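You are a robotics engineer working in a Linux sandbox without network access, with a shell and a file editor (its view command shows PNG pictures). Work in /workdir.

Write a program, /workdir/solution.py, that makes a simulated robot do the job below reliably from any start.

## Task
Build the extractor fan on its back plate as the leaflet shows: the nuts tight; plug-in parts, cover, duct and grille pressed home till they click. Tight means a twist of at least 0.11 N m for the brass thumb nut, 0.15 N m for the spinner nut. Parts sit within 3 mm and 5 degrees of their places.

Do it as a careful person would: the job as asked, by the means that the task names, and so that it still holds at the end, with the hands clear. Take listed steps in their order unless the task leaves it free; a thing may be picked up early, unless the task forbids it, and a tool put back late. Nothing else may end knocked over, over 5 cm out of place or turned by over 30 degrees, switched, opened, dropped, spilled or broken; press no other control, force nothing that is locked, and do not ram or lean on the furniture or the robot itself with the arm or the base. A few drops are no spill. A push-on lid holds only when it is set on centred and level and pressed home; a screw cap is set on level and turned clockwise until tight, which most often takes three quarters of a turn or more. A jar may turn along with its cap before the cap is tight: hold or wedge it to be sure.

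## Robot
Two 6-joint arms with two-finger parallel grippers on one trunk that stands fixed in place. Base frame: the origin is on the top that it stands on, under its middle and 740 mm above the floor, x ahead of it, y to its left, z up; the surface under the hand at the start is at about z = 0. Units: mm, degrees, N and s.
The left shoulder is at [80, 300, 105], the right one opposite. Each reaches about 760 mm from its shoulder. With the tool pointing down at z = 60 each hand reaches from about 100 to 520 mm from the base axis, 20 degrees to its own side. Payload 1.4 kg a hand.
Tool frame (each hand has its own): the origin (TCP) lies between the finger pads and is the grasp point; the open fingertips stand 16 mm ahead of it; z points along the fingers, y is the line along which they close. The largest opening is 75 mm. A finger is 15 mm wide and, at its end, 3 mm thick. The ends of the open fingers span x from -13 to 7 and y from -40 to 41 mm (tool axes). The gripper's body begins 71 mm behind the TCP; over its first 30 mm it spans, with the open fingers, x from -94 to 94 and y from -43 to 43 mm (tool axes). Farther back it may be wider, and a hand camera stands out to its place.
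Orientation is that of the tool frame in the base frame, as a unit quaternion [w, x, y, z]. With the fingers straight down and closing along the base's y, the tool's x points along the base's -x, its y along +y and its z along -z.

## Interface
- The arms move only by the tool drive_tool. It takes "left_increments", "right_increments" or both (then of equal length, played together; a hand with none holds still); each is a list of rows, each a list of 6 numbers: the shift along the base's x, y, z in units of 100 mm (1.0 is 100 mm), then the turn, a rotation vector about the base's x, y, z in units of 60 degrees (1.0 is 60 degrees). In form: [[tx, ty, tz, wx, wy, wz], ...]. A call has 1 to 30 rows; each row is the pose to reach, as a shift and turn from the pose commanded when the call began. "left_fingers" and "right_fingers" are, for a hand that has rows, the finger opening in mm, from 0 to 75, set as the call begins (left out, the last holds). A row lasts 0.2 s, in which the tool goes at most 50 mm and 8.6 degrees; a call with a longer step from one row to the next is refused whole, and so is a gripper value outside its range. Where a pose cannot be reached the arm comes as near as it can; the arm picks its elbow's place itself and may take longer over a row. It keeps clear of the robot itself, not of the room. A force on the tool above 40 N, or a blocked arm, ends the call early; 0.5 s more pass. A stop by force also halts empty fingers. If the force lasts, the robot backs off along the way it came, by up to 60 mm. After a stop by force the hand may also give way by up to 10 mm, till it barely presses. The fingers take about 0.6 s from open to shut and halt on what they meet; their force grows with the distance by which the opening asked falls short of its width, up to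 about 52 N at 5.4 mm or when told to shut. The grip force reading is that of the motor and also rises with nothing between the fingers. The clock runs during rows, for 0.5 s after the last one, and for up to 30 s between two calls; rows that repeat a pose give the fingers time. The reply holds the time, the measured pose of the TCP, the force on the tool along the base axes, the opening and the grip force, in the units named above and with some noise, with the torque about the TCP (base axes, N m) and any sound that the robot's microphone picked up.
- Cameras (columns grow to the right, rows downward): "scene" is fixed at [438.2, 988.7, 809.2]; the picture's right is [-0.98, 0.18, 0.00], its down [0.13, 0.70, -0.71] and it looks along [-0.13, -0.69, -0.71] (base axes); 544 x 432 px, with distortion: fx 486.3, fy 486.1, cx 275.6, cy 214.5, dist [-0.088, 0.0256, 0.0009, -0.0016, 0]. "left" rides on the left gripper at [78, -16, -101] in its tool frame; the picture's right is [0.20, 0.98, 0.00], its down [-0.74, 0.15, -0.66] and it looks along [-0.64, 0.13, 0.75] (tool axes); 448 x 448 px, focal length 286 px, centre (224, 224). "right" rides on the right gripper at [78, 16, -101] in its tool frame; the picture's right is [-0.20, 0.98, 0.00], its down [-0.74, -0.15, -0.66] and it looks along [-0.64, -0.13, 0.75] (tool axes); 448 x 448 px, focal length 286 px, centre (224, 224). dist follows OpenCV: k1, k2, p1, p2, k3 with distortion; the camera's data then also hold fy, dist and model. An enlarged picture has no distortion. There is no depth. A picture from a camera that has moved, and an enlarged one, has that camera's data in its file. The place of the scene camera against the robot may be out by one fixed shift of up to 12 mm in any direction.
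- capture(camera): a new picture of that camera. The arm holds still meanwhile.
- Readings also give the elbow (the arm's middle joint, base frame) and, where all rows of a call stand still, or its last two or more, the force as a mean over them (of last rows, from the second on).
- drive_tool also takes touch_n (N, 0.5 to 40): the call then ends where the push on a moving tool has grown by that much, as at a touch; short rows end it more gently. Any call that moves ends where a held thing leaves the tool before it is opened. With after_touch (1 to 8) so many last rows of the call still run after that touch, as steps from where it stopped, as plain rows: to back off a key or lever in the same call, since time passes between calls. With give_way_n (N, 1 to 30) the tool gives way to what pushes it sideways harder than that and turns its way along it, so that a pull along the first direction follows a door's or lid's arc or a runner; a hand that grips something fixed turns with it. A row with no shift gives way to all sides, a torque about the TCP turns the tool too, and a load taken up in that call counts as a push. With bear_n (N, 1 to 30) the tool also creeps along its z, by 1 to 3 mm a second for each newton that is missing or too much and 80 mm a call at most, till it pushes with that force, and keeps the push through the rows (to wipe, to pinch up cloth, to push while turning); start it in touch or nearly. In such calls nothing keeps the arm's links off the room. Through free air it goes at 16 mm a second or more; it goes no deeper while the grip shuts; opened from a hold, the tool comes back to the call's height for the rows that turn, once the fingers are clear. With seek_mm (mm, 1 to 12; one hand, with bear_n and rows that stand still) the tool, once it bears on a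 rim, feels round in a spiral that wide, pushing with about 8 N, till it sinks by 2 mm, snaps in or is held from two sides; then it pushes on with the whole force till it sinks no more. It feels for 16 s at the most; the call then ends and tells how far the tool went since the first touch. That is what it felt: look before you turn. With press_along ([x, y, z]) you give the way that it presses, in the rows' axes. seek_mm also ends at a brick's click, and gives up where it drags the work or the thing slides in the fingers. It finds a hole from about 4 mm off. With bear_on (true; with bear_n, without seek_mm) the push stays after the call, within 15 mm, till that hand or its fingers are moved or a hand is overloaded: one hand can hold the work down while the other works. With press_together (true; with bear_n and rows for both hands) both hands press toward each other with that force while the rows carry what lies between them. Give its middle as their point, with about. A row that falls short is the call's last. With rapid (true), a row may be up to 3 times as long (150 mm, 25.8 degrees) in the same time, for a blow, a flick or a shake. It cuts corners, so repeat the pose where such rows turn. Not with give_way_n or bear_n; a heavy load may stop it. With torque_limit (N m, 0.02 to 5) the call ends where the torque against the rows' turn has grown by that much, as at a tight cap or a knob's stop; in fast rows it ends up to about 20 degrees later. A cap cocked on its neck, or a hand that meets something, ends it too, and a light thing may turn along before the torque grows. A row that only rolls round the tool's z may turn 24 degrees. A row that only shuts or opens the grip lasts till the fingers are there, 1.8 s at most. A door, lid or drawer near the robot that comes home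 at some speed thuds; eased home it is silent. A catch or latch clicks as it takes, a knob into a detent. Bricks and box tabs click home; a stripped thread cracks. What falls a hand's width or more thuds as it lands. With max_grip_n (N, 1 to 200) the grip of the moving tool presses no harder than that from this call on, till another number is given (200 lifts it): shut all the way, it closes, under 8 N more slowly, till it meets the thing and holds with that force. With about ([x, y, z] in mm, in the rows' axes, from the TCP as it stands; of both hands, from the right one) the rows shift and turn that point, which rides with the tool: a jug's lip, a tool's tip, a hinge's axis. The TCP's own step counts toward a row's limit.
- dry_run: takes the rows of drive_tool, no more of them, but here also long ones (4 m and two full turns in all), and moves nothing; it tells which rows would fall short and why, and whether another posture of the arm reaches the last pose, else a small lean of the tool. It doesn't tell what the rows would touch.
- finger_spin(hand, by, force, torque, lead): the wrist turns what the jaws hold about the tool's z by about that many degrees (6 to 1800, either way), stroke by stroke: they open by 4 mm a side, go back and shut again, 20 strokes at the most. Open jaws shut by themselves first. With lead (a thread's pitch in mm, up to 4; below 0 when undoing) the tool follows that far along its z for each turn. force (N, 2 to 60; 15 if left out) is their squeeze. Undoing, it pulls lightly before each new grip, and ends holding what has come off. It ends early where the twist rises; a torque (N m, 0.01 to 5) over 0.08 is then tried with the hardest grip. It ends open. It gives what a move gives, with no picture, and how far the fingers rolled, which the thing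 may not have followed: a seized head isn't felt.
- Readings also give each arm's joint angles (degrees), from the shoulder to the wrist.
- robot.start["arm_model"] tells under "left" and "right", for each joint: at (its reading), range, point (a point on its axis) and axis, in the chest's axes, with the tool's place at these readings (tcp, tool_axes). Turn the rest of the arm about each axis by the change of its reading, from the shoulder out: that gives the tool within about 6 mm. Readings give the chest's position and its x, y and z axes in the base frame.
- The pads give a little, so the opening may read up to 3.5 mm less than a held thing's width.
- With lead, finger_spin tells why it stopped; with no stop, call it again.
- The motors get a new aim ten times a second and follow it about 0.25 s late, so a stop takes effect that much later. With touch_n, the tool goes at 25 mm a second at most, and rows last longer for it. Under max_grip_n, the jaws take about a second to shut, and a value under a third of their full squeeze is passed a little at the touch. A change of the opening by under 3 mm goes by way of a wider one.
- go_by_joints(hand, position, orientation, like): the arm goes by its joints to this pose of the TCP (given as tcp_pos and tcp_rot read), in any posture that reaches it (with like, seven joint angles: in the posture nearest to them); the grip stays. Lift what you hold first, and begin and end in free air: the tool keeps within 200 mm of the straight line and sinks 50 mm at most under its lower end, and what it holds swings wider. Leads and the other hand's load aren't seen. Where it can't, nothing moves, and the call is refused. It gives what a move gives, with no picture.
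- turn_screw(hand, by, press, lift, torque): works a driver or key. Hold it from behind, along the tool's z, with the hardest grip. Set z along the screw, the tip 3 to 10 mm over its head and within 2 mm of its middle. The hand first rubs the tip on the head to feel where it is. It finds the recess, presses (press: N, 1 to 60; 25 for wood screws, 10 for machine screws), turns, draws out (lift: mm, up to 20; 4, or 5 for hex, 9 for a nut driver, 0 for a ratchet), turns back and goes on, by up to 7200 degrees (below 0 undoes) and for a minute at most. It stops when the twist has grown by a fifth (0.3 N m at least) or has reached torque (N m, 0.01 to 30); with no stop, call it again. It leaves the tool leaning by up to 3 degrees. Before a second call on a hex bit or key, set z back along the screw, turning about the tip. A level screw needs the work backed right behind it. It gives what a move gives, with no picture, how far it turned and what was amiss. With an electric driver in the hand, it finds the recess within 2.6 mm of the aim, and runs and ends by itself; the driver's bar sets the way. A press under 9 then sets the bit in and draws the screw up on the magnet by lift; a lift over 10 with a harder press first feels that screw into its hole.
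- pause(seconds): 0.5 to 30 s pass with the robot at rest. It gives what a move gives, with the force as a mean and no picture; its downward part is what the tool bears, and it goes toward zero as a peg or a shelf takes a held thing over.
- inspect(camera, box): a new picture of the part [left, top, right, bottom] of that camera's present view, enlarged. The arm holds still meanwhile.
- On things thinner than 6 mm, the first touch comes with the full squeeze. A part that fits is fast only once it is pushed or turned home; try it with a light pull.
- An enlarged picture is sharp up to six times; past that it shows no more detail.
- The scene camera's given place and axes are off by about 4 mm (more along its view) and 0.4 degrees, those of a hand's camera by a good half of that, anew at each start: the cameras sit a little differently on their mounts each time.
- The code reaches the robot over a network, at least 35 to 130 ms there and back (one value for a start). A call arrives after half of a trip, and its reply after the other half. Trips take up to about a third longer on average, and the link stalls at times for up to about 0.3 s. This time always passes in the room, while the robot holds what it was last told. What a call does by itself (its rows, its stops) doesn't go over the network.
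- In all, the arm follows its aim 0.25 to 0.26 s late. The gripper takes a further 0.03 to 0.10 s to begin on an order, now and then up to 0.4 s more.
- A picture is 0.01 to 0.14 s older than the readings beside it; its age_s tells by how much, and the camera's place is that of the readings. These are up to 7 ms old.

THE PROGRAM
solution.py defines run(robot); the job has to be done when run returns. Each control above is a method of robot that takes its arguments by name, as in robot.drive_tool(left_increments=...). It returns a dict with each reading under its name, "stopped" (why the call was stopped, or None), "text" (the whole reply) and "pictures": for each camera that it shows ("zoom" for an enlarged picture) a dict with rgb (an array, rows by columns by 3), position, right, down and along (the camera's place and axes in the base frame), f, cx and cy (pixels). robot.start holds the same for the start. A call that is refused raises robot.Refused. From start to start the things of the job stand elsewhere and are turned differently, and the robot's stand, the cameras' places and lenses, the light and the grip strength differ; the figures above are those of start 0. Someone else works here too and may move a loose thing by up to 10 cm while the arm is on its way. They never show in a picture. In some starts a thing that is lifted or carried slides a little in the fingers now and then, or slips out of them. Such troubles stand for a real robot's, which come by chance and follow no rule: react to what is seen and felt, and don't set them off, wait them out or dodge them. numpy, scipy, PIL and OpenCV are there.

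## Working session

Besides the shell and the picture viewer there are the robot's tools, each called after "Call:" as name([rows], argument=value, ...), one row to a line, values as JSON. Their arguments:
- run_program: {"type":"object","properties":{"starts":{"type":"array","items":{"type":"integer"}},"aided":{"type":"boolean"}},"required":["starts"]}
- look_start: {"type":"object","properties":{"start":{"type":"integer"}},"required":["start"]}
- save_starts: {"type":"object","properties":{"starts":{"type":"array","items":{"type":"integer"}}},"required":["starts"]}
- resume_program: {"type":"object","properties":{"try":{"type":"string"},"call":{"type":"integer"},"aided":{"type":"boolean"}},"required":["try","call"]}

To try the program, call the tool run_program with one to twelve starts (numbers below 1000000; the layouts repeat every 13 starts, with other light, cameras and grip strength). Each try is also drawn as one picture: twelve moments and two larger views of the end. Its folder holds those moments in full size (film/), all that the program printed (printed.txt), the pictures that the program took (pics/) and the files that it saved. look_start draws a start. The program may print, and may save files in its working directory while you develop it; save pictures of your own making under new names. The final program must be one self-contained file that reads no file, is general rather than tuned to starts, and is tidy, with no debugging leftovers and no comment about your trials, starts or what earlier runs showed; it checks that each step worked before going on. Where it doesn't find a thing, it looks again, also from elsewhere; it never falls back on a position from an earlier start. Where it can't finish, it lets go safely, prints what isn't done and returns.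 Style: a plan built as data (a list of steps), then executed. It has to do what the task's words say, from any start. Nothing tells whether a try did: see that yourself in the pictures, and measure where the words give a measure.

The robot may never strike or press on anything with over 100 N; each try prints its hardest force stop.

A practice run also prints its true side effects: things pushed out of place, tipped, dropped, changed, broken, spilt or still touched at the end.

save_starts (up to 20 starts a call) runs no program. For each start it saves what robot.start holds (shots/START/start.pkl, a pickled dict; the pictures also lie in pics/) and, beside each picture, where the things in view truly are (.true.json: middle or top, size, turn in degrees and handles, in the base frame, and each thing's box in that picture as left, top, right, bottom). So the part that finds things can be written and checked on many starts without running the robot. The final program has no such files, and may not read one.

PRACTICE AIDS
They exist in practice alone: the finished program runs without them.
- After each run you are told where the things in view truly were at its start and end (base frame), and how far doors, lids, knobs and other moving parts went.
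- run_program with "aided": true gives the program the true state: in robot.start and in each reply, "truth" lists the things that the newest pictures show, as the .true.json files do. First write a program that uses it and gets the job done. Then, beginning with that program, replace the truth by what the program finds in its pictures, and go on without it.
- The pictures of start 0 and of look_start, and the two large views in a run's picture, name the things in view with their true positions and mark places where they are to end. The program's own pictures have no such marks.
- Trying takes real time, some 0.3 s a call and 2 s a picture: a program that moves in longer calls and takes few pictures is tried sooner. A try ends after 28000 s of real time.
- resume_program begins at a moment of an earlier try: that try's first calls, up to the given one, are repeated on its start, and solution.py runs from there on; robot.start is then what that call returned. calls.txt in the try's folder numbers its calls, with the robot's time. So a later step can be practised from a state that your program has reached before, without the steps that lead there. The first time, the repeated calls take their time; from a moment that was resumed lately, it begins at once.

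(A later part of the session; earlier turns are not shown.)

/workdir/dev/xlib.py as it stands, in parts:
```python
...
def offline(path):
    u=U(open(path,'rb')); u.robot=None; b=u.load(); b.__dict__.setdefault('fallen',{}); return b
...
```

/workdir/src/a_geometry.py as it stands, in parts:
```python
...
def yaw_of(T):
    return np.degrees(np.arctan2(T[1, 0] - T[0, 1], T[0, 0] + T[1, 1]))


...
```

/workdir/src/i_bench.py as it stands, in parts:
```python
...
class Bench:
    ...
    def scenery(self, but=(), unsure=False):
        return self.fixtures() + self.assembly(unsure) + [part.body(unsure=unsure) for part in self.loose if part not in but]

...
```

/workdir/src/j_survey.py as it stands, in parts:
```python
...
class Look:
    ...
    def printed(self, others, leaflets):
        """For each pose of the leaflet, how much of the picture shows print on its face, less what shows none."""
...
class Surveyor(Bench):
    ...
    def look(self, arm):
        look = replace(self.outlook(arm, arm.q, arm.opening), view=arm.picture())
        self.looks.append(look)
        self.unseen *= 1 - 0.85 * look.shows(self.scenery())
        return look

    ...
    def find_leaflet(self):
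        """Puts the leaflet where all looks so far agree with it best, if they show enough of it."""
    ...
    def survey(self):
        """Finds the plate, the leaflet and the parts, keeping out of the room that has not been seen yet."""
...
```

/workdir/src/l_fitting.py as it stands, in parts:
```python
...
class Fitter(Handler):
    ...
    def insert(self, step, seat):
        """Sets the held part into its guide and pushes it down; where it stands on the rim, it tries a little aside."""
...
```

```bash
cd /workdir; cat dev/xlib.py; cat dev/wrap.py | head -150; ls runs/044_start38 | head -30
```

```text
"""Helpers for experiments: from xlib import *"""
import sys,os,pickle,time,json; sys.path.insert(0,'/workdir/dev')
from mock import S,NAMES,lib
globals().update({k:v for k,v in vars(S).items() if not k.startswith('__')})
def truth_parts(b,layout):
    for t in json.load(open(f'/workdir/shots/{layout}/pics/000_scene.true.json'))['things']:
        T=standing(*t['centre'][:2],t['yaw'])
        if 'leaflet' in t['name']: b.leaflet=T
        else: b.loose.append(Part(KINDS[NAMES[t['name']]],T@pose((0,-11*(t['name']=='fan motor'),0)),0.8))
class P(pickle.Pickler):
    def persistent_id(s,o):
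        if o is s.robot: return 'robot'
        if isinstance(o,Kind): return o.name
    def reducer_override(s,o):
        if isinstance(o,View): return (_view,(o.rgb,o.f,o.centre,o.read))
        return NotImplemented
def _view(rgb,f,c,read): return View(dict(rgb=rgb,f=f,cx=c[0]+.5,cy=c[1]+.5,position=read[:3,3],right=read[:3,0],down=read[:3,1],along=read[:3,2]))
class U(pickle.Unpickler):
    def persistent_load(s,i): return s.robot if i=='robot' else KINDS[i]
def save(b,name,looks=True):
    for a in b.arms: a.reply={k:v for k,v in a.reply.items() if k!='pictures'}
    keep=b.looks
    if not looks: b.looks=[replace(l,view=None) for l in keep]
    with open(name+'.state','wb') as f: p=P(f); p.robot=b.robot; p.dump(b)
    b.looks=keep
def restore(robot,path):
    u=U(open(path,'rb')); u.robot=robot; b=u.load()
    r=robot.pause(seconds=0.5)
    for a in b.arms:
        q=a.q; a.note(r)
        if abs(q-a.q).max()>.25: print('restore: q differs',a.name,a.q-q)
    return b
def offline(path):
    u=U(open(path,'rb')); u.robot=None; b=u.load(); b.__dict__.setdefault('fallen',{}); return b
def show(views,cam,targets,others,name):
    lib.sheet([lib.overlay(S,v,cam,targets,others,2) for v in views],name,2)
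def extra(a): return [l for l in a.reply['text'].split('\n') if l and ('out of reach' in l or not l.startswith(('left','right','clock','chest')))]
def tru(a,name): return [(t['centre'],t['yaw'],t['tilt']) for t in a.reply.get('truth',[]) if name in t['name']]
def pic(path):
    from PIL import Image
    p=json.load(open(path.replace('.png','.json'))); p['rgb']=np.array(Image.open(path).convert('RGB')); return View(p)
def layout_of(robot):
    mine={(t['name'],tuple(t['centre'])) for t in robot.start['truth']}
    return max(range(13),key=lambda l:len(mine&{(t['name'],tuple(t['centre'])) for t in json.load(open(f'/workdir/shots/{l}/pics/000_scene.true.json'))['things']}))
"""Logging around the program: log.txt, dNNN.pkl (fits, drawn on demand by dev/d.py), states."""
from xlib import *
import traceback
G=dict(clock=0,n=0,pics=0,calls=0,b=None); fits=[]
def log(*a):
    with open('log.txt','a') as f: print('%5.0f'%G['clock'],*a,file=f)
def r1(v,n=1): return np.round(np.asarray(v,float),n)+0.0
def hook(cls,name):
    old=getattr(cls,name)
    def deco(f):
        setattr(cls,name,lambda *a,**k:f(old,*a,**k)); return f
    return deco
@hook(Arm,'note')
def _(old,a,reply):
    old(a,reply); G['clock']=reply['clock']; G['calls']+=1; e=extra(a)
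    if e and G['calls']>2 or reply.get('stopped'): log('      reply',a.name,'w',a.opening,r1(a.tool[:3,3]),'F',reply[a.name+'_wrist_force'],'|',reply['stopped'],'|',[x[:150] for x in e])
    return reply
@hook(Arm,'picture')
def _(old,a,box=None):
    v=old(a,box); G['pics']+=1; v.no=G['pics']; return v
@hook(Arm,'pulse')
def _(old,a,step):
    q=a.q; st=a.pulse_start.copy(); old(a,step); G['pulses']=G.get('pulses',0)+1
    open('pulses.txt','a').write(json.dumps([a.name,q.tolist(),step.tolist(),(a.q-q).tolist(),st.tolist(),a.held and a.held.kind.name])+'\n')
@hook(Arm,'follow')
def _(old,a,path,*p,**k):
    q0=a.q; r=old(a,path,*p,**k)
    if not r: open('lags.txt','a').write(json.dumps([a.name,a.held and a.held.kind.name,a.q.tolist(),(a.q-path[-1]).tolist(),np.sign(path[-1]-([q0]+list(path))[-2]).tolist(),(a.strain(Z,a.held.body().middle) if a.held else np.zeros(6)).tolist(),a.held and a.held.kind.weight])+'\n')
    return r
@hook(Arm,'trim')
def _(old,a,goal,point,*p,**k):
    G['pulses']=0; r=old(a,goal,point,*p,**k); e=gap(goal@pose(point),a.tool@pose(point))
    log('    trim',G['pulses'],'pulses, off',r1(e),*(('droop',r1(a.droop)) if a.droop.any() else ())); return r
@hook(S,'fit')
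def _(old,views,cam,t,o,*a):
    r=old(views,cam,t,o,*a); fits.append((views,cam,[x.moved(r.move) for x in t],o,r)); del fits[:-20]
    if t[0].model is PLATE: G['plate']=r; G['views']=views
    return r
KEY={id(m):k for k,m in MODELS.items()}|{id(PLATE):'plate',id(LEAFLET):'leaflet',id(MAST):'mast',id(ARM_FOOT):'foot'}
def dump(b,arm,views,targets):
    G['n']+=1; os.makedirs('d',exist_ok=True)
    with open('d/%03d.pkl'%G['n'],'wb') as f:
        pickle.dump(dict(pics=[v.no for v in views],cam=arm.camera,tool=arm.tool,opening=arm.opening,targets=[(KEY[id(t.model)],t.T) for t in targets],
            loose=[(p.kind.name,p.T) for p in b.loose],held=arm.held and (arm.held.kind.name,arm.held.T),work=b.work,fitted=[(p.kind.name,p.T) for p in b.fitted]),f)
    return 'd%03d'%G['n']
def listing(b): return ' '.join('%s(%.0f,%.0f|%.2f)'%(p.kind.name[:4],*p.T[:2,3],p.merit) for p in sorted(b.loose,key=lambda p:p.kind.name))
@hook(Surveyor,'look')
def _(old,b,arm):
    l=old(b,arm); log('    look',arm.name,'pic',l.view.no,r1(arm.camera[:3,3],0)); return l
@hook(Surveyor,'notice')
def _(old,b,look):
    was=list(b.loose); old(b,look); f=lambda p:'%s(%.0f,%.0f|%.2f)'%(p.kind.name,*p.T[:2,3],p.merit)+('' if p.upright else 'up%s'%r1(p.T[2,:3]))
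    near=lambda p,L:any(q.kind is p.kind and norm(q.T[:2,3]-p.T[:2,3])<15 for q in L)
    new=[f(p) for p in b.loose if not near(p,was)]; gone=[f(p) for p in was if not near(p,b.loose)]
    if new or gone: log('    notice pic',look.view.no,'+',*new,'-',*gone)
@hook(Surveyor,'survey')
def _(old,b):
    G['b']=b; old(b); log('SURVEY',len(b.looks),'looks',len(b.gauge.sightings),'sightings; plate',r1(b.plate[:2,3]),r1(yaw_of(b.plate)),'leaflet',b.leaflet is not None and (r1(b.leaflet[:2,3]),r1(yaw_of(b.leaflet))),listing(b)); save(b,'survey')
@hook(Surveyor,'measure_loose')
def _(old,b,arm,part,span):
    fits.clear(); T,rise,r=old(b,arm,part,span)
    log('   loose',part.kind.name,'m %.2f'%r.match,r.count,'moved',r1(gap(part.T,T)),'rise %.1f'%rise,'up',r1(T[2,:3]),dump(b,arm,fits[-1][0],[Body(part.kind.model,shifted(T,rise*Z))]) if fits else ''); return T,rise,r
@hook(Handler,'pick')
def _(old,b,arm,part,grip):
    log('  pick',arm.name,part.kind.name,r1(part.T[:2,3],0),'tilt',grip.tilt,'skew',round(yaw_of(grip.askew)),*(() if part.upright else ('up',r1(part.T[2,:3]),'->',r1(grip.ends)))); old(b,arm,part,grip)
    log('   held w',arm.opening,'m %.2f'%arm.held.merit,'off',r1(gap(inverse(grip.T),arm.held.T)),dump(b,arm,fits[-1][0],[arm.held.body(arm.tool)]))
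@hook(Handler,'watch_held')
def _(old,b,arm,view,others):
    fits.clear(); T=arm.held.T; m=old(b,arm,view,others); G['held']=m
    if len(fits)>1: log('   WATCH m %.2f'%fits[0][4].match,'best %.2f'%max(f[4].match for f in fits[1:]),'moved',r1(gap(T,arm.held.T)),dump(b,arm,[view],[arm.held.body(arm.tool)]))
    return m
@hook(Handler,'put_down')
def _(old,b,arm,*a):
    log('  put_down',arm.name,arm.held.kind.name); p=old(b,arm,*a); log('   put at',r1(p.T[:2,3],0),'up',r1(p.T[2,:3]),[t for t in tru(arm,p.kind.name.split()[-1]) if norm(t[0]-p.centre)<40]); return p
@hook(Fitter,'sight')
def _(old,b,step,seat,doubt):
    w=b.work; a=b.left; fits.clear()
    try: views=old(b,step,seat,doubt)
    except Trouble:
        log('   sight FAILED m %.2f'%G['plate'].match,dump(b,a,G['views'],[Body(PLATE,b.work)]+[p.body(b.work) for p in b.fitted]+([a.held.body(a.tool)] if a.held else []))); raise
    r=G['plate']
    d=dump(b,a,views,[Body(PLATE,b.work)]+[p.body(b.work) for p in b.fitted]+([a.held.body(a.tool)] if a.held else []))
    rel=inverse(b.work@seat)@a.tool@a.held.T if a.held else None
    log('   sight m %.2f'%r.match,r.count,'jump',r1(gap(w@seat,b.work@seat)[:3]),*(('held %.2f'%G['held'],'rel',r1(rel[:3,3]),'lean',r1(np.degrees(rel[:2,2])),'yaw %.1f'%yaw_of(rel)) if a.held else ()),d); return views
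@hook(Fitter,'fit_fitted')
def _(old,b,part,views,doubt):
    T,r=old(b,part,views,doubt); log('   fitted?',part.kind.name,'m %.2f'%r.match,r.count,'off',r1(gap(part.T,T)),'sd',r1(r.spread)); return T,r
@hook(Fitter,'bear_down')
def _(old,b,seat,h,force):
    a=b.left; old(b,seat,h,force); rel=inverse(b.work@seat)@a.tool@a.held.T
    log('   push to',h,force,'N -> rel',r1(rel[:3,3]),'F',a.reply['left_wrist_force'],'catches',b.catches,'w',a.opening)
@hook(Arm,'drive')
def _(old,a,aims,fingers=None,**k):
    r=old(a,aims,fingers,**k)
    if fingers==0 and not a.held and 'max_grip_n' in k and G.get('screw'): log('    stroke',k,'z %.1f'%a.tool[2,3],'q6 %.0f'%a.q[5],'w',a.opening,'g',a.reply[a.name+'_grasp_force'],'Mz',a.reply[a.name+'_moment'][2],[t for t in tru(a,'nut') if t[0][2]>30 and norm(t[0][:2]-a.tool[:2,3])<25])
    return r
@hook(Fitter,'install')
def _(old,b,step):
    log('STEP',PLAN.index(step),step.name)
    try: old(b,step)
    except (Stuck,Trouble,b.robot.Refused) as e: log('TROUBLE',repr(e),[f.name for f in traceback.extract_tb(e.__traceback__) if f.name not in('_','<lambda>')]); raise
    save(b,'s%02d'%PLAN.index(step),False)
@hook(Fitter,'screw')
def _(old,b,step,seat):
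    G['screw']=1
    try: old(b,step,seat)
    finally: G['screw']=0
class Stop(BaseException): pass
LIMIT=dict(clock=3300,tries=5)
@hook(Fitter,'empty_hands')
def _(old,b):
    G['tries']=G.get('tries',0)+1
    if G['clock']>LIMIT['clock']: log('TIME LIMIT'); raise Stop
    old(b)
    if G['tries']>LIMIT['tries'] and G.get('step'): raise Stop
@hook(Arm,'allows')
def _(old,a,path):
    r=old(a,path)
    if not r: log('    guard refuses',a.name,r1(path[-1],0))
    return r
@hook(Fitter,'press_on')
def _(old,b,button,wanted):
    old(b,button,wanted); log('   press_on',r1(button[:3,3]),'catches',b.catches)
@hook(Fitter,'persist')
def _(old,b,action,*a):
    if not a: return old(b,action)
    G['tries']=0; G['step']=1; step=a[0]
    try: old(b,action,step)
    except Stop:
        if G['clock']>LIMIT['clock']: raise
        log('SKIPPED',step.name); print('SKIPPED',step.name); save(b,'skip%02d'%PLAN.index(step),False)
        if step.name in('motor',): raise
    finally: G['step']=0
def go(robot):
    S.print=lambda *a:(log('PRINT',*a),'Fitted' in str(a[0])[:7] or print(*a))
    t=time.process_time()
    try: S.run(robot)
    except Stop: pass
    except BaseException:
        log('CRASH',traceback.format_exc())
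        if G['b']: save(G['b'],'crash',False)
        raise
    log('END cpu %.0f'%(time.process_time()-t),G['calls'],'calls',G['pics'],'pics',__import__('resource').getrusage(0).ru_maxrss//1024,'MB')
S_src.py
calls.txt
d
film
film.png
lags.txt
log.txt
pics
printed.txt
pulses.txt
s00.state
s01.state
s02.state
s03.state
s04.state
s05.state
solution.py
survey.state
```

```bash
cd /workdir; cat > /tmp/t1.py <<'E'
import sys; sys.path.insert(0,'/workdir/dev')
from xlib import *
import glob
TL={0:(657,-66,-135),1:(718,271,-92),2:(597,-116,-131),3:(587,-204,-131),4:(711,186,-89),5:(714,187,-88),7:(628,-166,-139),8:(711,171,-92),9:(620,-186,-137),10:(685,-112,-138),11:(716,203,-90),12:(600,-76,-134)}
for p in sorted(glob.glob('runs/044_start*/survey.state')):
    b=offline(p); n=int(p.split('start')[1].split('/')[0])
    looks=b.looks
    b.find_leaflet()
    L=b.leaflet
    b.leaflet=None
    leaflets=[T for look in b.looks for T in look.leaflets() if 450<T[0,3]<950]
    m=sum(look.printed(b.scenery(unsure=True),leaflets) for look in b.looks)
    print(n,len(looks),None if L is None else (L[:2,3].round(),round(yaw_of(L))),TL.get(n%13),m.max().round(2))
E
timeout 500 python /tmp/t1.py
```

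```text
38 12 (array([598., -82.]), -134) (600, -76, -134) 0.75
39 12 (array([666., -61.]), -135) (657, -66, -135) 0.49
40 12 (array([720., 270.]), -91) (718, 271, -92) 0.39
41 12 (array([ 590., -117.]), -131) (597, -116, -131) 0.39
42 12 (array([ 593., -201.]), -131) (587, -204, -131) 0.76
44 12 (array([715., 185.]), -87) (714, 187, -88) 0.8
45 12 (array([707., 189.]), -91) None 0.98
46 12 (array([ 631., -164.]), -139) (628, -166, -139) 0.63
47 12 (array([712., 173.]), -92) (711, 171, -92) 0.54
48 12 (array([ 621., -185.]), -137) (620, -186, -137) 0.67
49 12 (array([ 688., -111.]), -138) (685, -112, -138) 0.54
50 12 (array([716., 208.]), -89) (716, 203, -90) 0.54
```

```bash
cd /workdir; cat src/k_handling.py src/h_grips.py
```

```text
# ---------------------------------------------------------------------------------------------- handling

# Ways in which a part may have slid or swung between the fingers.
SLIPS = np.array([[x, 0, z, 0, swing, 0.0] for x, z, swing in
                  ((0, 0, 0), (0, 5, 0), (0, -4, 0), (5, 0, 0), (-5, 0, 0), (0, 0, 8), (0, 0, -8), (0, 10, 0), (0, 15, 0))])
PINCH = np.array([0, 0, TIP - 4])


def by_cost(options, *costs):
    """Yields options of finite cost, the cheapest first. Their costs add up, and are reckoned only as they are needed."""
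    queue = [(0.0, k, 0) for k in range(len(options))]
    while queue:
        total, k, stage = heappop(queue)
        if stage == len(costs):
            yield options[k]
        elif (total := total + costs[stage](options[k])) < np.inf:
            heappush(queue, (total, k, stage + 1))


def posture_cost(chain, q):
    """Grows as joints come near their limits, and as the hand comes near the foot of an arm."""
    hand = carry(chain.tool(q), [(-22, 0, -76), (-66, 0, -95)])
    feet = np.c_[np.full(2, 60), 300 * np.sign(hand[:, 1]), np.minimum(hand[:, 2], 92)]
    return np.maximum(0, 10 - room_of(q)).sum() + abs(q[5]) / 25 + 2 * max(0, 145 - norm(hand - feet).min())


def way_cost(space, poses, least):
    """The cost of passing through some poses of the tool; infinite if one is out of reach or has too little room."""
    joints = [space.arm.chain.solve(T, 3.0) for T in poses]
    if any(q is None for q in joints):
        return np.inf
    clear = np.inf
    for q in joints:
        clear = min(clear, space.measure(q)[0])
        if clear < least:
            return np.inf
    return max(posture_cost(space.arm.chain, q) for q in joints) + 40 / (clear + 1)


class Handler(Surveyor):
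    """Picks parts up and puts them down."""

    def __init__(self, robot):
        super().__init__(robot)
        self.failed_grips = []

    def grip_cost(self, arm, part, grip, but=(), least=3.0):
        """The cost of a grip where the part stands: room, the camera's sight of the part, and failures with its like."""
        poses = [grip.on(part.T, grip.back * share) for share in (0, 0.5, 1)]
        space = self.space(arm, grip.opening, [part, *but], False)
        cost = way_cost(space, poses, least)
        if cost == np.inf:
            return cost
        eye = carry(poses[-1], arm.chain.mount[:3, 3])
        sights = carry(part.T, part.kind.model.cloud[::5]) - eye
        hidden = (cast(space.bodies, eye, unit(sights))[0] < norm(sights) - 2).mean()
        alike = sum(hand is arm and norm(gap(T, poses[0])) < 25 for hand, T in self.failed_grips)
        return cost + 120 * hidden ** 2 + 20 * alike

    def choose_grip(self, arm, part, onward=lambda grip: 0.0, but=()):
        """The best grip on a loose part, or None; onward tells the cost of what is to follow with a grip."""
        def own_cost(grip):
            return grip.cost if arm.chain.solve(grip.on(part.T), 3.0) is not None and grip.fits else np.inf

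        grips = by_cost(grips_of(part.kind, tuple(part.up.round(4) + 0.0)), own_cost, onward,
                        lambda grip: self.grip_cost(arm, part, grip, but))
        refusals = 0
        for grip in grips:
            before, at = (arm.chain.solve(grip.on(part.T, back)) for back in (grip.back, 0))
            space = replace(self.space(arm, grip.opening, [part, *but]), load=Body(part.kind.model, inverse(grip.T)))
            away = space.route(before, PARKED)
            if away and arm.allows([*np.linspace(arm.q, PARKED, 12), *away[::-1], before, at]):
                return grip
            refusals += 1 if away else 8
            if refusals > 30:
                break
        return None

    def choose_hand(self, part, but=()):
        """The arm that grips a part best, and its grip."""
        options = [(arm, self.choose_grip(arm, part, but=but)) for arm in self.arms]
        return min((option for option in options if option[1]), key=lambda option: option[1].cost, default=(None, None))

    def fit_held(self, arm, view, others, prior, spans, slip=SLIPS[0]):
        """Fits the held part to a picture, as if it had slipped so. Gives its pose in the tool's frame, and the match."""
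        tool = arm.tool
        result = fit([view], arm.camera, [arm.held.body(tool)], [self.hand(arm)] + others, tool @ pose(PINCH), prior, spans, slip)
        return inverse(tool) @ result.move @ tool @ arm.held.T, result.match

    def watch_held(self, arm, view, others):
        """Follows the held part if it has crept, slid or swung between the fingers. Gives how well it matches the picture."""
        self.check_hold(arm)
        held = arm.held
        match = self.fit_held(arm, view, others, [0.01] * 6, [0.8])[1]
        for share, gain, prior, spans, slips in ((0.7, 0.1, [0.2, 0.2, 0.2, 0.2, 0.5, 0.2], [1.5, 1, 0.6], SLIPS[:1]),
                                                 (0.6, 0.25, [1, 0.5, 3, 0.5, 5, 0.5], [4, 2.5, 1.5, 1, 0.6], SLIPS)):
            if match < share * held.merit:
                T, better = max((self.fit_held(arm, view, others, prior, spans, slip) for slip in slips), key=lambda fit: fit[1])
                if better > match + gain:
                    held.T, match = T, better
        return match

    def held_view(self, arm):
        corners = arm.held.kind.model.corners
        return self.close_view(arm, carry(arm.tool @ arm.held.T, np.vstack([corners - 5, corners + 5])))

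    def doubt(self, part, spread):
        """Takes note that a loose part may be anywhere within about so many mm."""
        part.merit, self.unseen = LIKELY, np.maximum(self.unseen, 3 * around(part.T[:3, 3], spread))

    def reach_for(self, arm, part, grip):
        """Brings the open hand before a loose part and measures it from there. Gives its pose."""
        name, planned = part.kind.name, grip.on(part.T)
        self.travel(arm, arm.chain.solve(grip.on(part.T, grip.back), 1.0), grip.opening)
        T, rise, result = self.measure_loose(arm, part, 14)
        there = result.convinces(1.3)
        if there:
            part.T, part.merit = T, 1.0
        elif result.count > 20:
            self.doubt(part, 70)
        self.notice(self.look(arm))
        if not there or part not in self.loose:
            self.failed_grips.append((arm, planned))
            raise Trouble(f"the {name} is not where it was")
        part.merit = 0.7
        if norm(gap(planned, grip.on(part.T))) > 20 or self.grip_cost(arm, part, grip, least=0.5) == np.inf:
            raise Trouble(f"the {name} needs another grip")
        return shifted(T, Z * rise)

    def pick(self, arm, part, grip):
        """Grips a loose part and lifts it clear; one that cannot be made out in the fingers is set back."""
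        T = self.reach_for(arm, part, grip)
        self.slide(arm, shifted(grip.on(T), Z * 3))
        shoulder = arm.trim(grip.on(T), PINCH, 0.6, lean=0.7, turn_within=1.0, above=2.0)
        if norm((carry(arm.tool, PINCH) - carry(grip.on(T), PINCH))[:2]) > 4:
            self.failed_grips.append((arm, grip.on(part.T)))
            raise Trouble(f"the fingers do not get to the {part.kind.name}")
        arm.lower(shoulder)
        arm.grip(grip.width + 3, 2)
        arm.grip(0, 4, max_grip_n=200)
        arm.hold, arm.taken_from, taken_at = grip, part, arm.tool
        if max(1.2, grip.width - 5) < arm.opening < grip.width + 3:
            arm.held = Part(part.kind, inverse(taken_at) @ T @ grip.askew, 0.8)
            arm.held.T[1, 3] = inverse(grip.T)[1, 3]
            self.loose.remove(part)
            self.slide(arm, backed(taken_at, grip.back))
            view, others = self.held_view(arm), self.scenery(unsure=True)
            arm.held.T = self.fit_held(arm, view, others, [3, 1.5, 2, 0.7, 1.5, 1.5], [4, 2.5, 2, 1.5, 1, 1, 0.6, 0.6])[0]
            arm.held.merit = self.watch_held(arm, view, others)
            if arm.held.merit > POOR:
                return
            self.slide(arm, taken_at, 6.0)
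            self.loose.append(part)
        self.failed_grips.append((arm, grip.on(part.T)))
        self.doubt(part, 50)
        self.let_go(arm, grip.opening)
        raise Trouble(f"the fingers have no good hold on the {part.kind.name}")

    def let_go(self, arm, opening):
        """Opens the fingers and draws them back."""
        arm.relax()
        arm.held = None
        arm.grip(max(arm.opening, arm.hold.width) + 1, 3)
        arm.grip(opening, 2)
        self.slide(arm, backed(arm.tool, arm.hold.back))

    def free_spots(self, arm, kind):
        """Places for a part on the table, those first that are roomy and handy for this arm and the left one."""
        radius, height = kind.model.high[1:]
        things, merits, spots = self.scenery(), {}, []
        for x, y in product(range(100, 601, 20), range(-300, 561, 20)):
            points = np.array([[x, y, 4.0], [x, y, 20.0]])
            awkward = sum(weight * max(0, abs(norm(points[0] - hand.chain.base) - 320) - 70)
                          for hand, weight in ((self.left, 0.4), (arm, 0.2)))
            if awkward < 100 and self.table.distance(points[0] - 50 * Z) < -20:
                room = distance_to(things, points, radius, 70 + height / 3)
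                if room > 15 + height / 4:
                    merits[x, y] = room - awkward - abs(y - 100) / 30
        for x, y in sorted(merits, key=merits.get, reverse=True):
            if all(norm(spot - (x, y)) > 35 for spot in spots):
                spots.append(np.array([x, y]))
        return spots

    def landing(self, arm, T):
        """The tool's poses before and as it stands the held part at T."""
        return [backed(T @ inverse(arm.held.T), back) for back in (arm.hold.back, 0)]

    def choose_spot(self, arm, suits):
        """The pose in which to let the held part go: on the best free spot where it then suits, or else on any."""
        kind, grip, before = arm.held.kind, arm.hold, arm.taken_from
        space = replace(self.space(arm, grip.opening, loaded=False), floor=-np.inf)
        spots, R = self.free_spots(arm, kind)[:60] + [before.centre], levelled(before.T[:3, :3], grip.lands)
        for R, test, least in ((R, suits, 8.0), (R, bool, 3.0), (before.T[:3, :3], bool, 3.0)):
            for spot in spots:
                places = [kind.resting(turn(Z * yaw) @ R, spot) for yaw in range(0, 360, 15)]
                places = by_cost(places, lambda T: way_cost(space, self.landing(arm, T), least))
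                for T in islice(places, 4 if R[2, 2] > 0.5 else None):
                    above, at = map(arm.chain.solve, self.landing(arm, T))
                    if test(self.released(arm, T)) and self.way(arm, above, beyond=[at]):
                        return T
        raise Trouble(f"there is no free spot for the {kind.name}")

    def released(self, arm, T):
        """The held part as it comes to rest when it is let go at a pose."""
        up = max(arm.hold.ends, arm.taken_from.up, key=lambda up: up @ T[2, :3])
        return Part(arm.held.kind, arm.held.kind.settled(T, up), 0.7)

    def put_down(self, arm, suits=bool):
        """Sets the held part down on a free spot where it suits. Gives the part as it rests there."""
        held, grip = arm.held, arm.hold
        T = self.choose_spot(arm, suits)
        self.travel(arm, arm.chain.solve(self.landing(arm, T)[0]))
        self.watch_held(arm, self.held_view(arm), self.scenery(unsure=True))
        self.notice(self.look(arm))
        goal = self.landing(arm, T)[1]
        if way_cost(replace(self.space(arm, grip.opening), floor=-np.inf), [goal], 1.0) == np.inf:
            raise Trouble(f"the spot for the {held.kind.name} will not do")
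        self.slide(arm, shifted(goal, Z * 3))
        arm.lower(arm.trim(shifted(goal, -2 * Z), held.T[:3, 3], 3.0, lean=1.0, turn_within=3.0, above=5.0))
        self.check_hold(arm)
        part = self.released(arm, arm.tool @ held.T)
        self.loose.append(part)
        self.let_go(arm, grip.opening)
        return part

    def bring_near(self, part, suits, patience=2):
        """Moves a loose part to a free spot where it suits; parts that are in the way of the hand go first."""
        self.park(self.left)
        arm, grip = self.choose_hand(part)
        if grip is None and patience:
            arm, grip = self.choose_hand(part, but=self.loose)
            for other in [other for other in self.loose if grip and other is not part]:
                if self.grip_cost(arm, part, grip, [rest for rest in self.loose if rest is not other]) == np.inf:
                    self.bring_near(other, lambda moved: norm(moved.T[:2, 3] - part.T[:2, 3]) > 150, patience - 1)
            arm, grip = self.choose_hand(part)
        if grip is None:
            self.doubt(part, 70)
            raise Trouble(f"no hand can grip the {part.kind.name}")
        self.park(self.other(arm))
        self.pick(arm, part, grip)
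        self.park(arm)
        top = self.put_down(arm, suits).T[:3, 2]
        if part.kind in self.fallen:
            self.fallen[part.kind] = top
        self.park(self.right)

    def uncover(self, kind):
        """Finds the loose parts of a kind after the largest part, which may hide one, has been moved."""
        for large in sorted(self.loose, key=lambda part: -part.kind.bulk)[:1]:
            self.unseen = np.maximum(self.unseen, 3 * around(large.centre, 100))
            self.bring_near(large, lambda moved: norm(moved.centre - large.centre) > 150)
        parts = self.find(kind)
        if not parts:
            raise Stuck(f"no {kind.name} is to be seen")
        return parts


# ---------------------------------------------------------------------------------------------- grips

@dataclass
class Hold:
    """A place to grip a part: where the fingertips' middle goes, the way they close (an azimuth) and the width.

    Fingers that come askew by some degrees turn the part by so much as they shut. A curved wall settles in the
    middle of the pads, which lies some mm `aside` of their tips. A hold that costs over 10 serves only to carry.
    """
    at: tuple
    azimuth: float
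    width: float
    cost: float = 0.0
    skew: float = 0.0
    aside: float = 0.0


def all_round(height, width):
    return [Hold((0, 0, height), azimuth, width) for azimuth in range(0, 360, 12)]


def across_box(height, along_x, along_y):
    """Holds on opposite faces of a box; those that come askew are for where the arm cannot reach otherwise."""
    return [Hold((0, 0, height + 5 * bool(skew)), azimuth, along_y if azimuth % 180 else along_x, abs(skew), skew)
            for azimuth in range(0, 360, 90) for skew in (0, -15, 15, -30, 30) if azimuth % 180 or abs(skew) < 30]


@dataclass(eq=False)
class Kind:
    """A kind of part, with its weight in N. It looks the same after a turn by `period` degrees (0: any turn).

    `falls` are the turns by which it may come to rest when it falls. A reversible part has the same shape upside down.
    """
    name: str
    count: int
    weight: float
    period: float
    hues: tuple
    holds: list
    falls: tuple = ()
    reversible: bool = False

    @property
    def model(self):
        return MODELS[self.name]

    @property
    def centre(self):
        return self.model.middle * Z

    def resting(self, R, at):
        """The pose of such a part on the table, turned by R and with its centre over a point."""
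        return pose((*(at[:2] - R[:2] @ self.centre), -(self.model.corners @ R[2]).min()), R)

    def settled(self, T, up):
        """The pose on the table that is nearest to T and has some way up."""
        return self.resting(levelled(T[:3, :3], up), carry(T, self.centre))

    def turns(self, R, least):
        """The turns about the vertical, at least so many, that cover all the ways a part turned by R can look."""
        period = self.period if abs(R[2, 2]) > 0.5 else 180 if self.reversible else 360
        count = max(least, int(period * self.model.reach / 500)) if period else 1
        return [turn(Z * yaw) @ R for yaw in sorted(wrap(np.arange(count) / count, 1) * period, key=abs)]

    def facing(self, T, way):
        """Of a pose and one that looks the same upside down, that in which the part's top points more or less some way."""
        return T @ pose(2 * self.centre, turn(180 * X)) if self.reversible and T[:3, 2] @ way < -0.5 else T

    @cached_property
    def bulk(self):
        """The side of a square that is about as large as the part looks."""
        grid = np.mgrid[-120:120:1.0, -120:120:1.0].reshape(2, -1).T
        eye = 3000 * unit(np.array([1.0, 0.5, 1.6]))
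        rays = unit(grid @ np.linalg.svd(eye[None])[2][1:] - eye)
        return np.sqrt((cast([Body(self.model, np.eye(4))], eye, rays)[2] >= 0).sum())


ON_SIDE, ON_END, ON_HEAD = 90 * X, 90 * Y, 180 * X
KINDS = {kind.name: kind for kind in (
    Kind("grommet", 3, 0.0, 0, ("black", "grey"), all_round(2.5, 16), (ON_SIDE,), True),
    Kind("motor", 1, 1.5, 120, ("black", "grey", "wood"), all_round(18, 42), (112 * X,)),
    Kind("thumb nut", 3, 0.2, 0, ("yellow", "wood"), all_round(13, 17), (ON_SIDE, ON_HEAD)),
    Kind("damp sensor", 1, 0.1, 180, ("black", "grey"), across_box(12, 20, 18), (ON_SIDE, ON_END), True),
    Kind("timer", 1, 0.1, 180, ("red",), across_box(14, 28, 16), (ON_SIDE, ON_END), True),
    Kind("capacitor", 1, 0.1, 0, ("yellow", "wood"), all_round(15, 18), (ON_SIDE, ON_HEAD)),
    Kind("cover", 1, 0.5, 180, ("grey",),
         [Hold((0, y, 33 if skew else 20), azimuth, 44, abs(y) / 3 + abs(skew), skew)
          for y, azimuth, skew in product(range(-48, 49, 12), (0, 180), (0, -12, 12, -24, 24))]),
    Kind("impeller", 1, 0.4, 60, ("blue",), all_round(19.5, 38.5)),
    Kind("spinner nut", 1, 0.1, 0, ("grey",), all_round(3, 26), (ON_SIDE, ON_HEAD)),
    Kind("duct", 1, 1.2, 0, ("grey",), [Hold(61 * heading(azimuth) + 64 * Z, azimuth + flip, 3, aside=-5)
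                                        for azimuth in range(0, 360, 12) for flip in (0, 180)], (ON_SIDE,)),
    Kind("grille", 1, 0.5, 0, ("grey",), all_round(12.5, 34.5)))}


@dataclass(eq=False)
class Part:
    """A part and its pose: in the base frame when loose, the tool's when held, and the plate's when fitted."""
    kind: Kind
    T: np.ndarray
    merit: float = 0.0

    def body(self, frame=np.eye(4), unsure=False):
        return Body(self.kind.model, frame @ self.T, unsure)

    @property
    def centre(self):
        return carry(self.T, self.kind.centre)

    @property
    def up(self):
        """The way up, in the part's own frame."""
        return self.T[2, :3]

    @property
    def upright(self):
        return self.up[2] > 0.5


def backed(T, by):
    return T @ pose((0, 0, -by))


@dataclass(eq=False)
class Grip:
    """The tool's pose in a part's frame, and how far back along the fingers its approach begins.

    The part is put down again with the vector `lands` of its frame pointing up, and comes to rest with `ends` so.
    """
    kind: Kind
    T: np.ndarray
    tilt: float
    width: float
    back: float
    cost: float
    askew: np.ndarray
    lands: np.ndarray
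    ends: np.ndarray

    @property
    def only_to_carry(self):
        return self.cost - abs(self.tilt) > 10

    @property
    def opening(self):
        return round(np.clip(self.width + 16 + abs(yaw_of(self.askew)), 32, 75))

    def on(self, T, back=0.0):
        """The pose of the open hand at a part that stands at T, or so far back along the fingers."""
        return backed(T @ self.askew @ self.T, back)

    @cached_property
    def fits(self):
        """Whether the open hand is clear of the part itself."""
        hand, T = hand_model(self.opening), self.on(np.eye(4))
        return min(self.kind.model.distance(carry(T, hand.cloud)).min(),
                   hand.distance(carry(inverse(T), self.kind.model.cloud)).min()) > 1.2


TILTS = (0, 8, -8, 15, -15, 24, -24, 31, -31, 38, -38, 44, -44, 50, -50, -56, -62)
LOW_TILTS = (-44, 31)  # Beyond these the hand's body meets the table when the fingertips are near it.


def tilted_grips(kind, hold, up):
    """The grips at a hold on a part in whose frame `up` points up. A grip is tilted about the line along which it closes."""
    closing, at, fallen = heading(hold.azimuth), np.array(hold.at, float), up[2] < 0.5
    if fallen:
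        at[2] = max(at[2], kind.centre[2])
    for tilt in TILTS if abs(closing @ up) < 0.01 and not (fallen and hold.skew) else ():
        R = np.c_[np.cross(closing, up), closing, up] @ turn(Y * tilt) @ DOWN
        tcp = at - R @ (hold.aside, 0, TIP - 4)
        tcp += up * (at @ up - 5 * fallen - min((tcp + R @ (x, 0, TIP)) @ up for x in (FINGER[0][1], 7)))
        back = min(((kind.model.corners - at) @ up).max() + 15, 38) / -(R[:, 2] @ up)
        askew = pose(at, turn(Z * hold.skew)) @ inverse(pose(at))
        yield Grip(kind, pose(tcp, R), tilt, hold.width, back, abs(tilt) + hold.cost + 100 * fallen, askew, up, up)


def righted(grip):
    """Versions of a grip that tip a fallen part far enough to rock onto its foot or, from its head, onto its side."""
    closing, up = grip.T[:3, 1], grip.lands
    for angle in (-90, 90) if up[2] < -0.5 else [np.degrees(np.arctan2(np.cross(Z, up) @ closing, up[2]))]:
        by = np.clip(grip.tilt + angle, *LOW_TILTS) - grip.tilt
        if by * np.sign(angle) >= np.ptp(LOW_TILTS):
            yield replace(grip, cost=grip.cost - 80, lands=up @ turn(closing * by), ends=up @ turn(closing * angle))


@lru_cache(None)
def grips_of(kind, up=(0, 0, 1)):
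    """The grips of a kind of part, the best first."""
    up = unit(np.array(up, float))
    grips = [grip for hold in kind.holds for grip in tilted_grips(kind, hold, up)]
    if up[2] < 0.5:
        grips += [version for grip in grips for version in righted(grip)]
    return sorted(grips, key=lambda grip: grip.cost)
```

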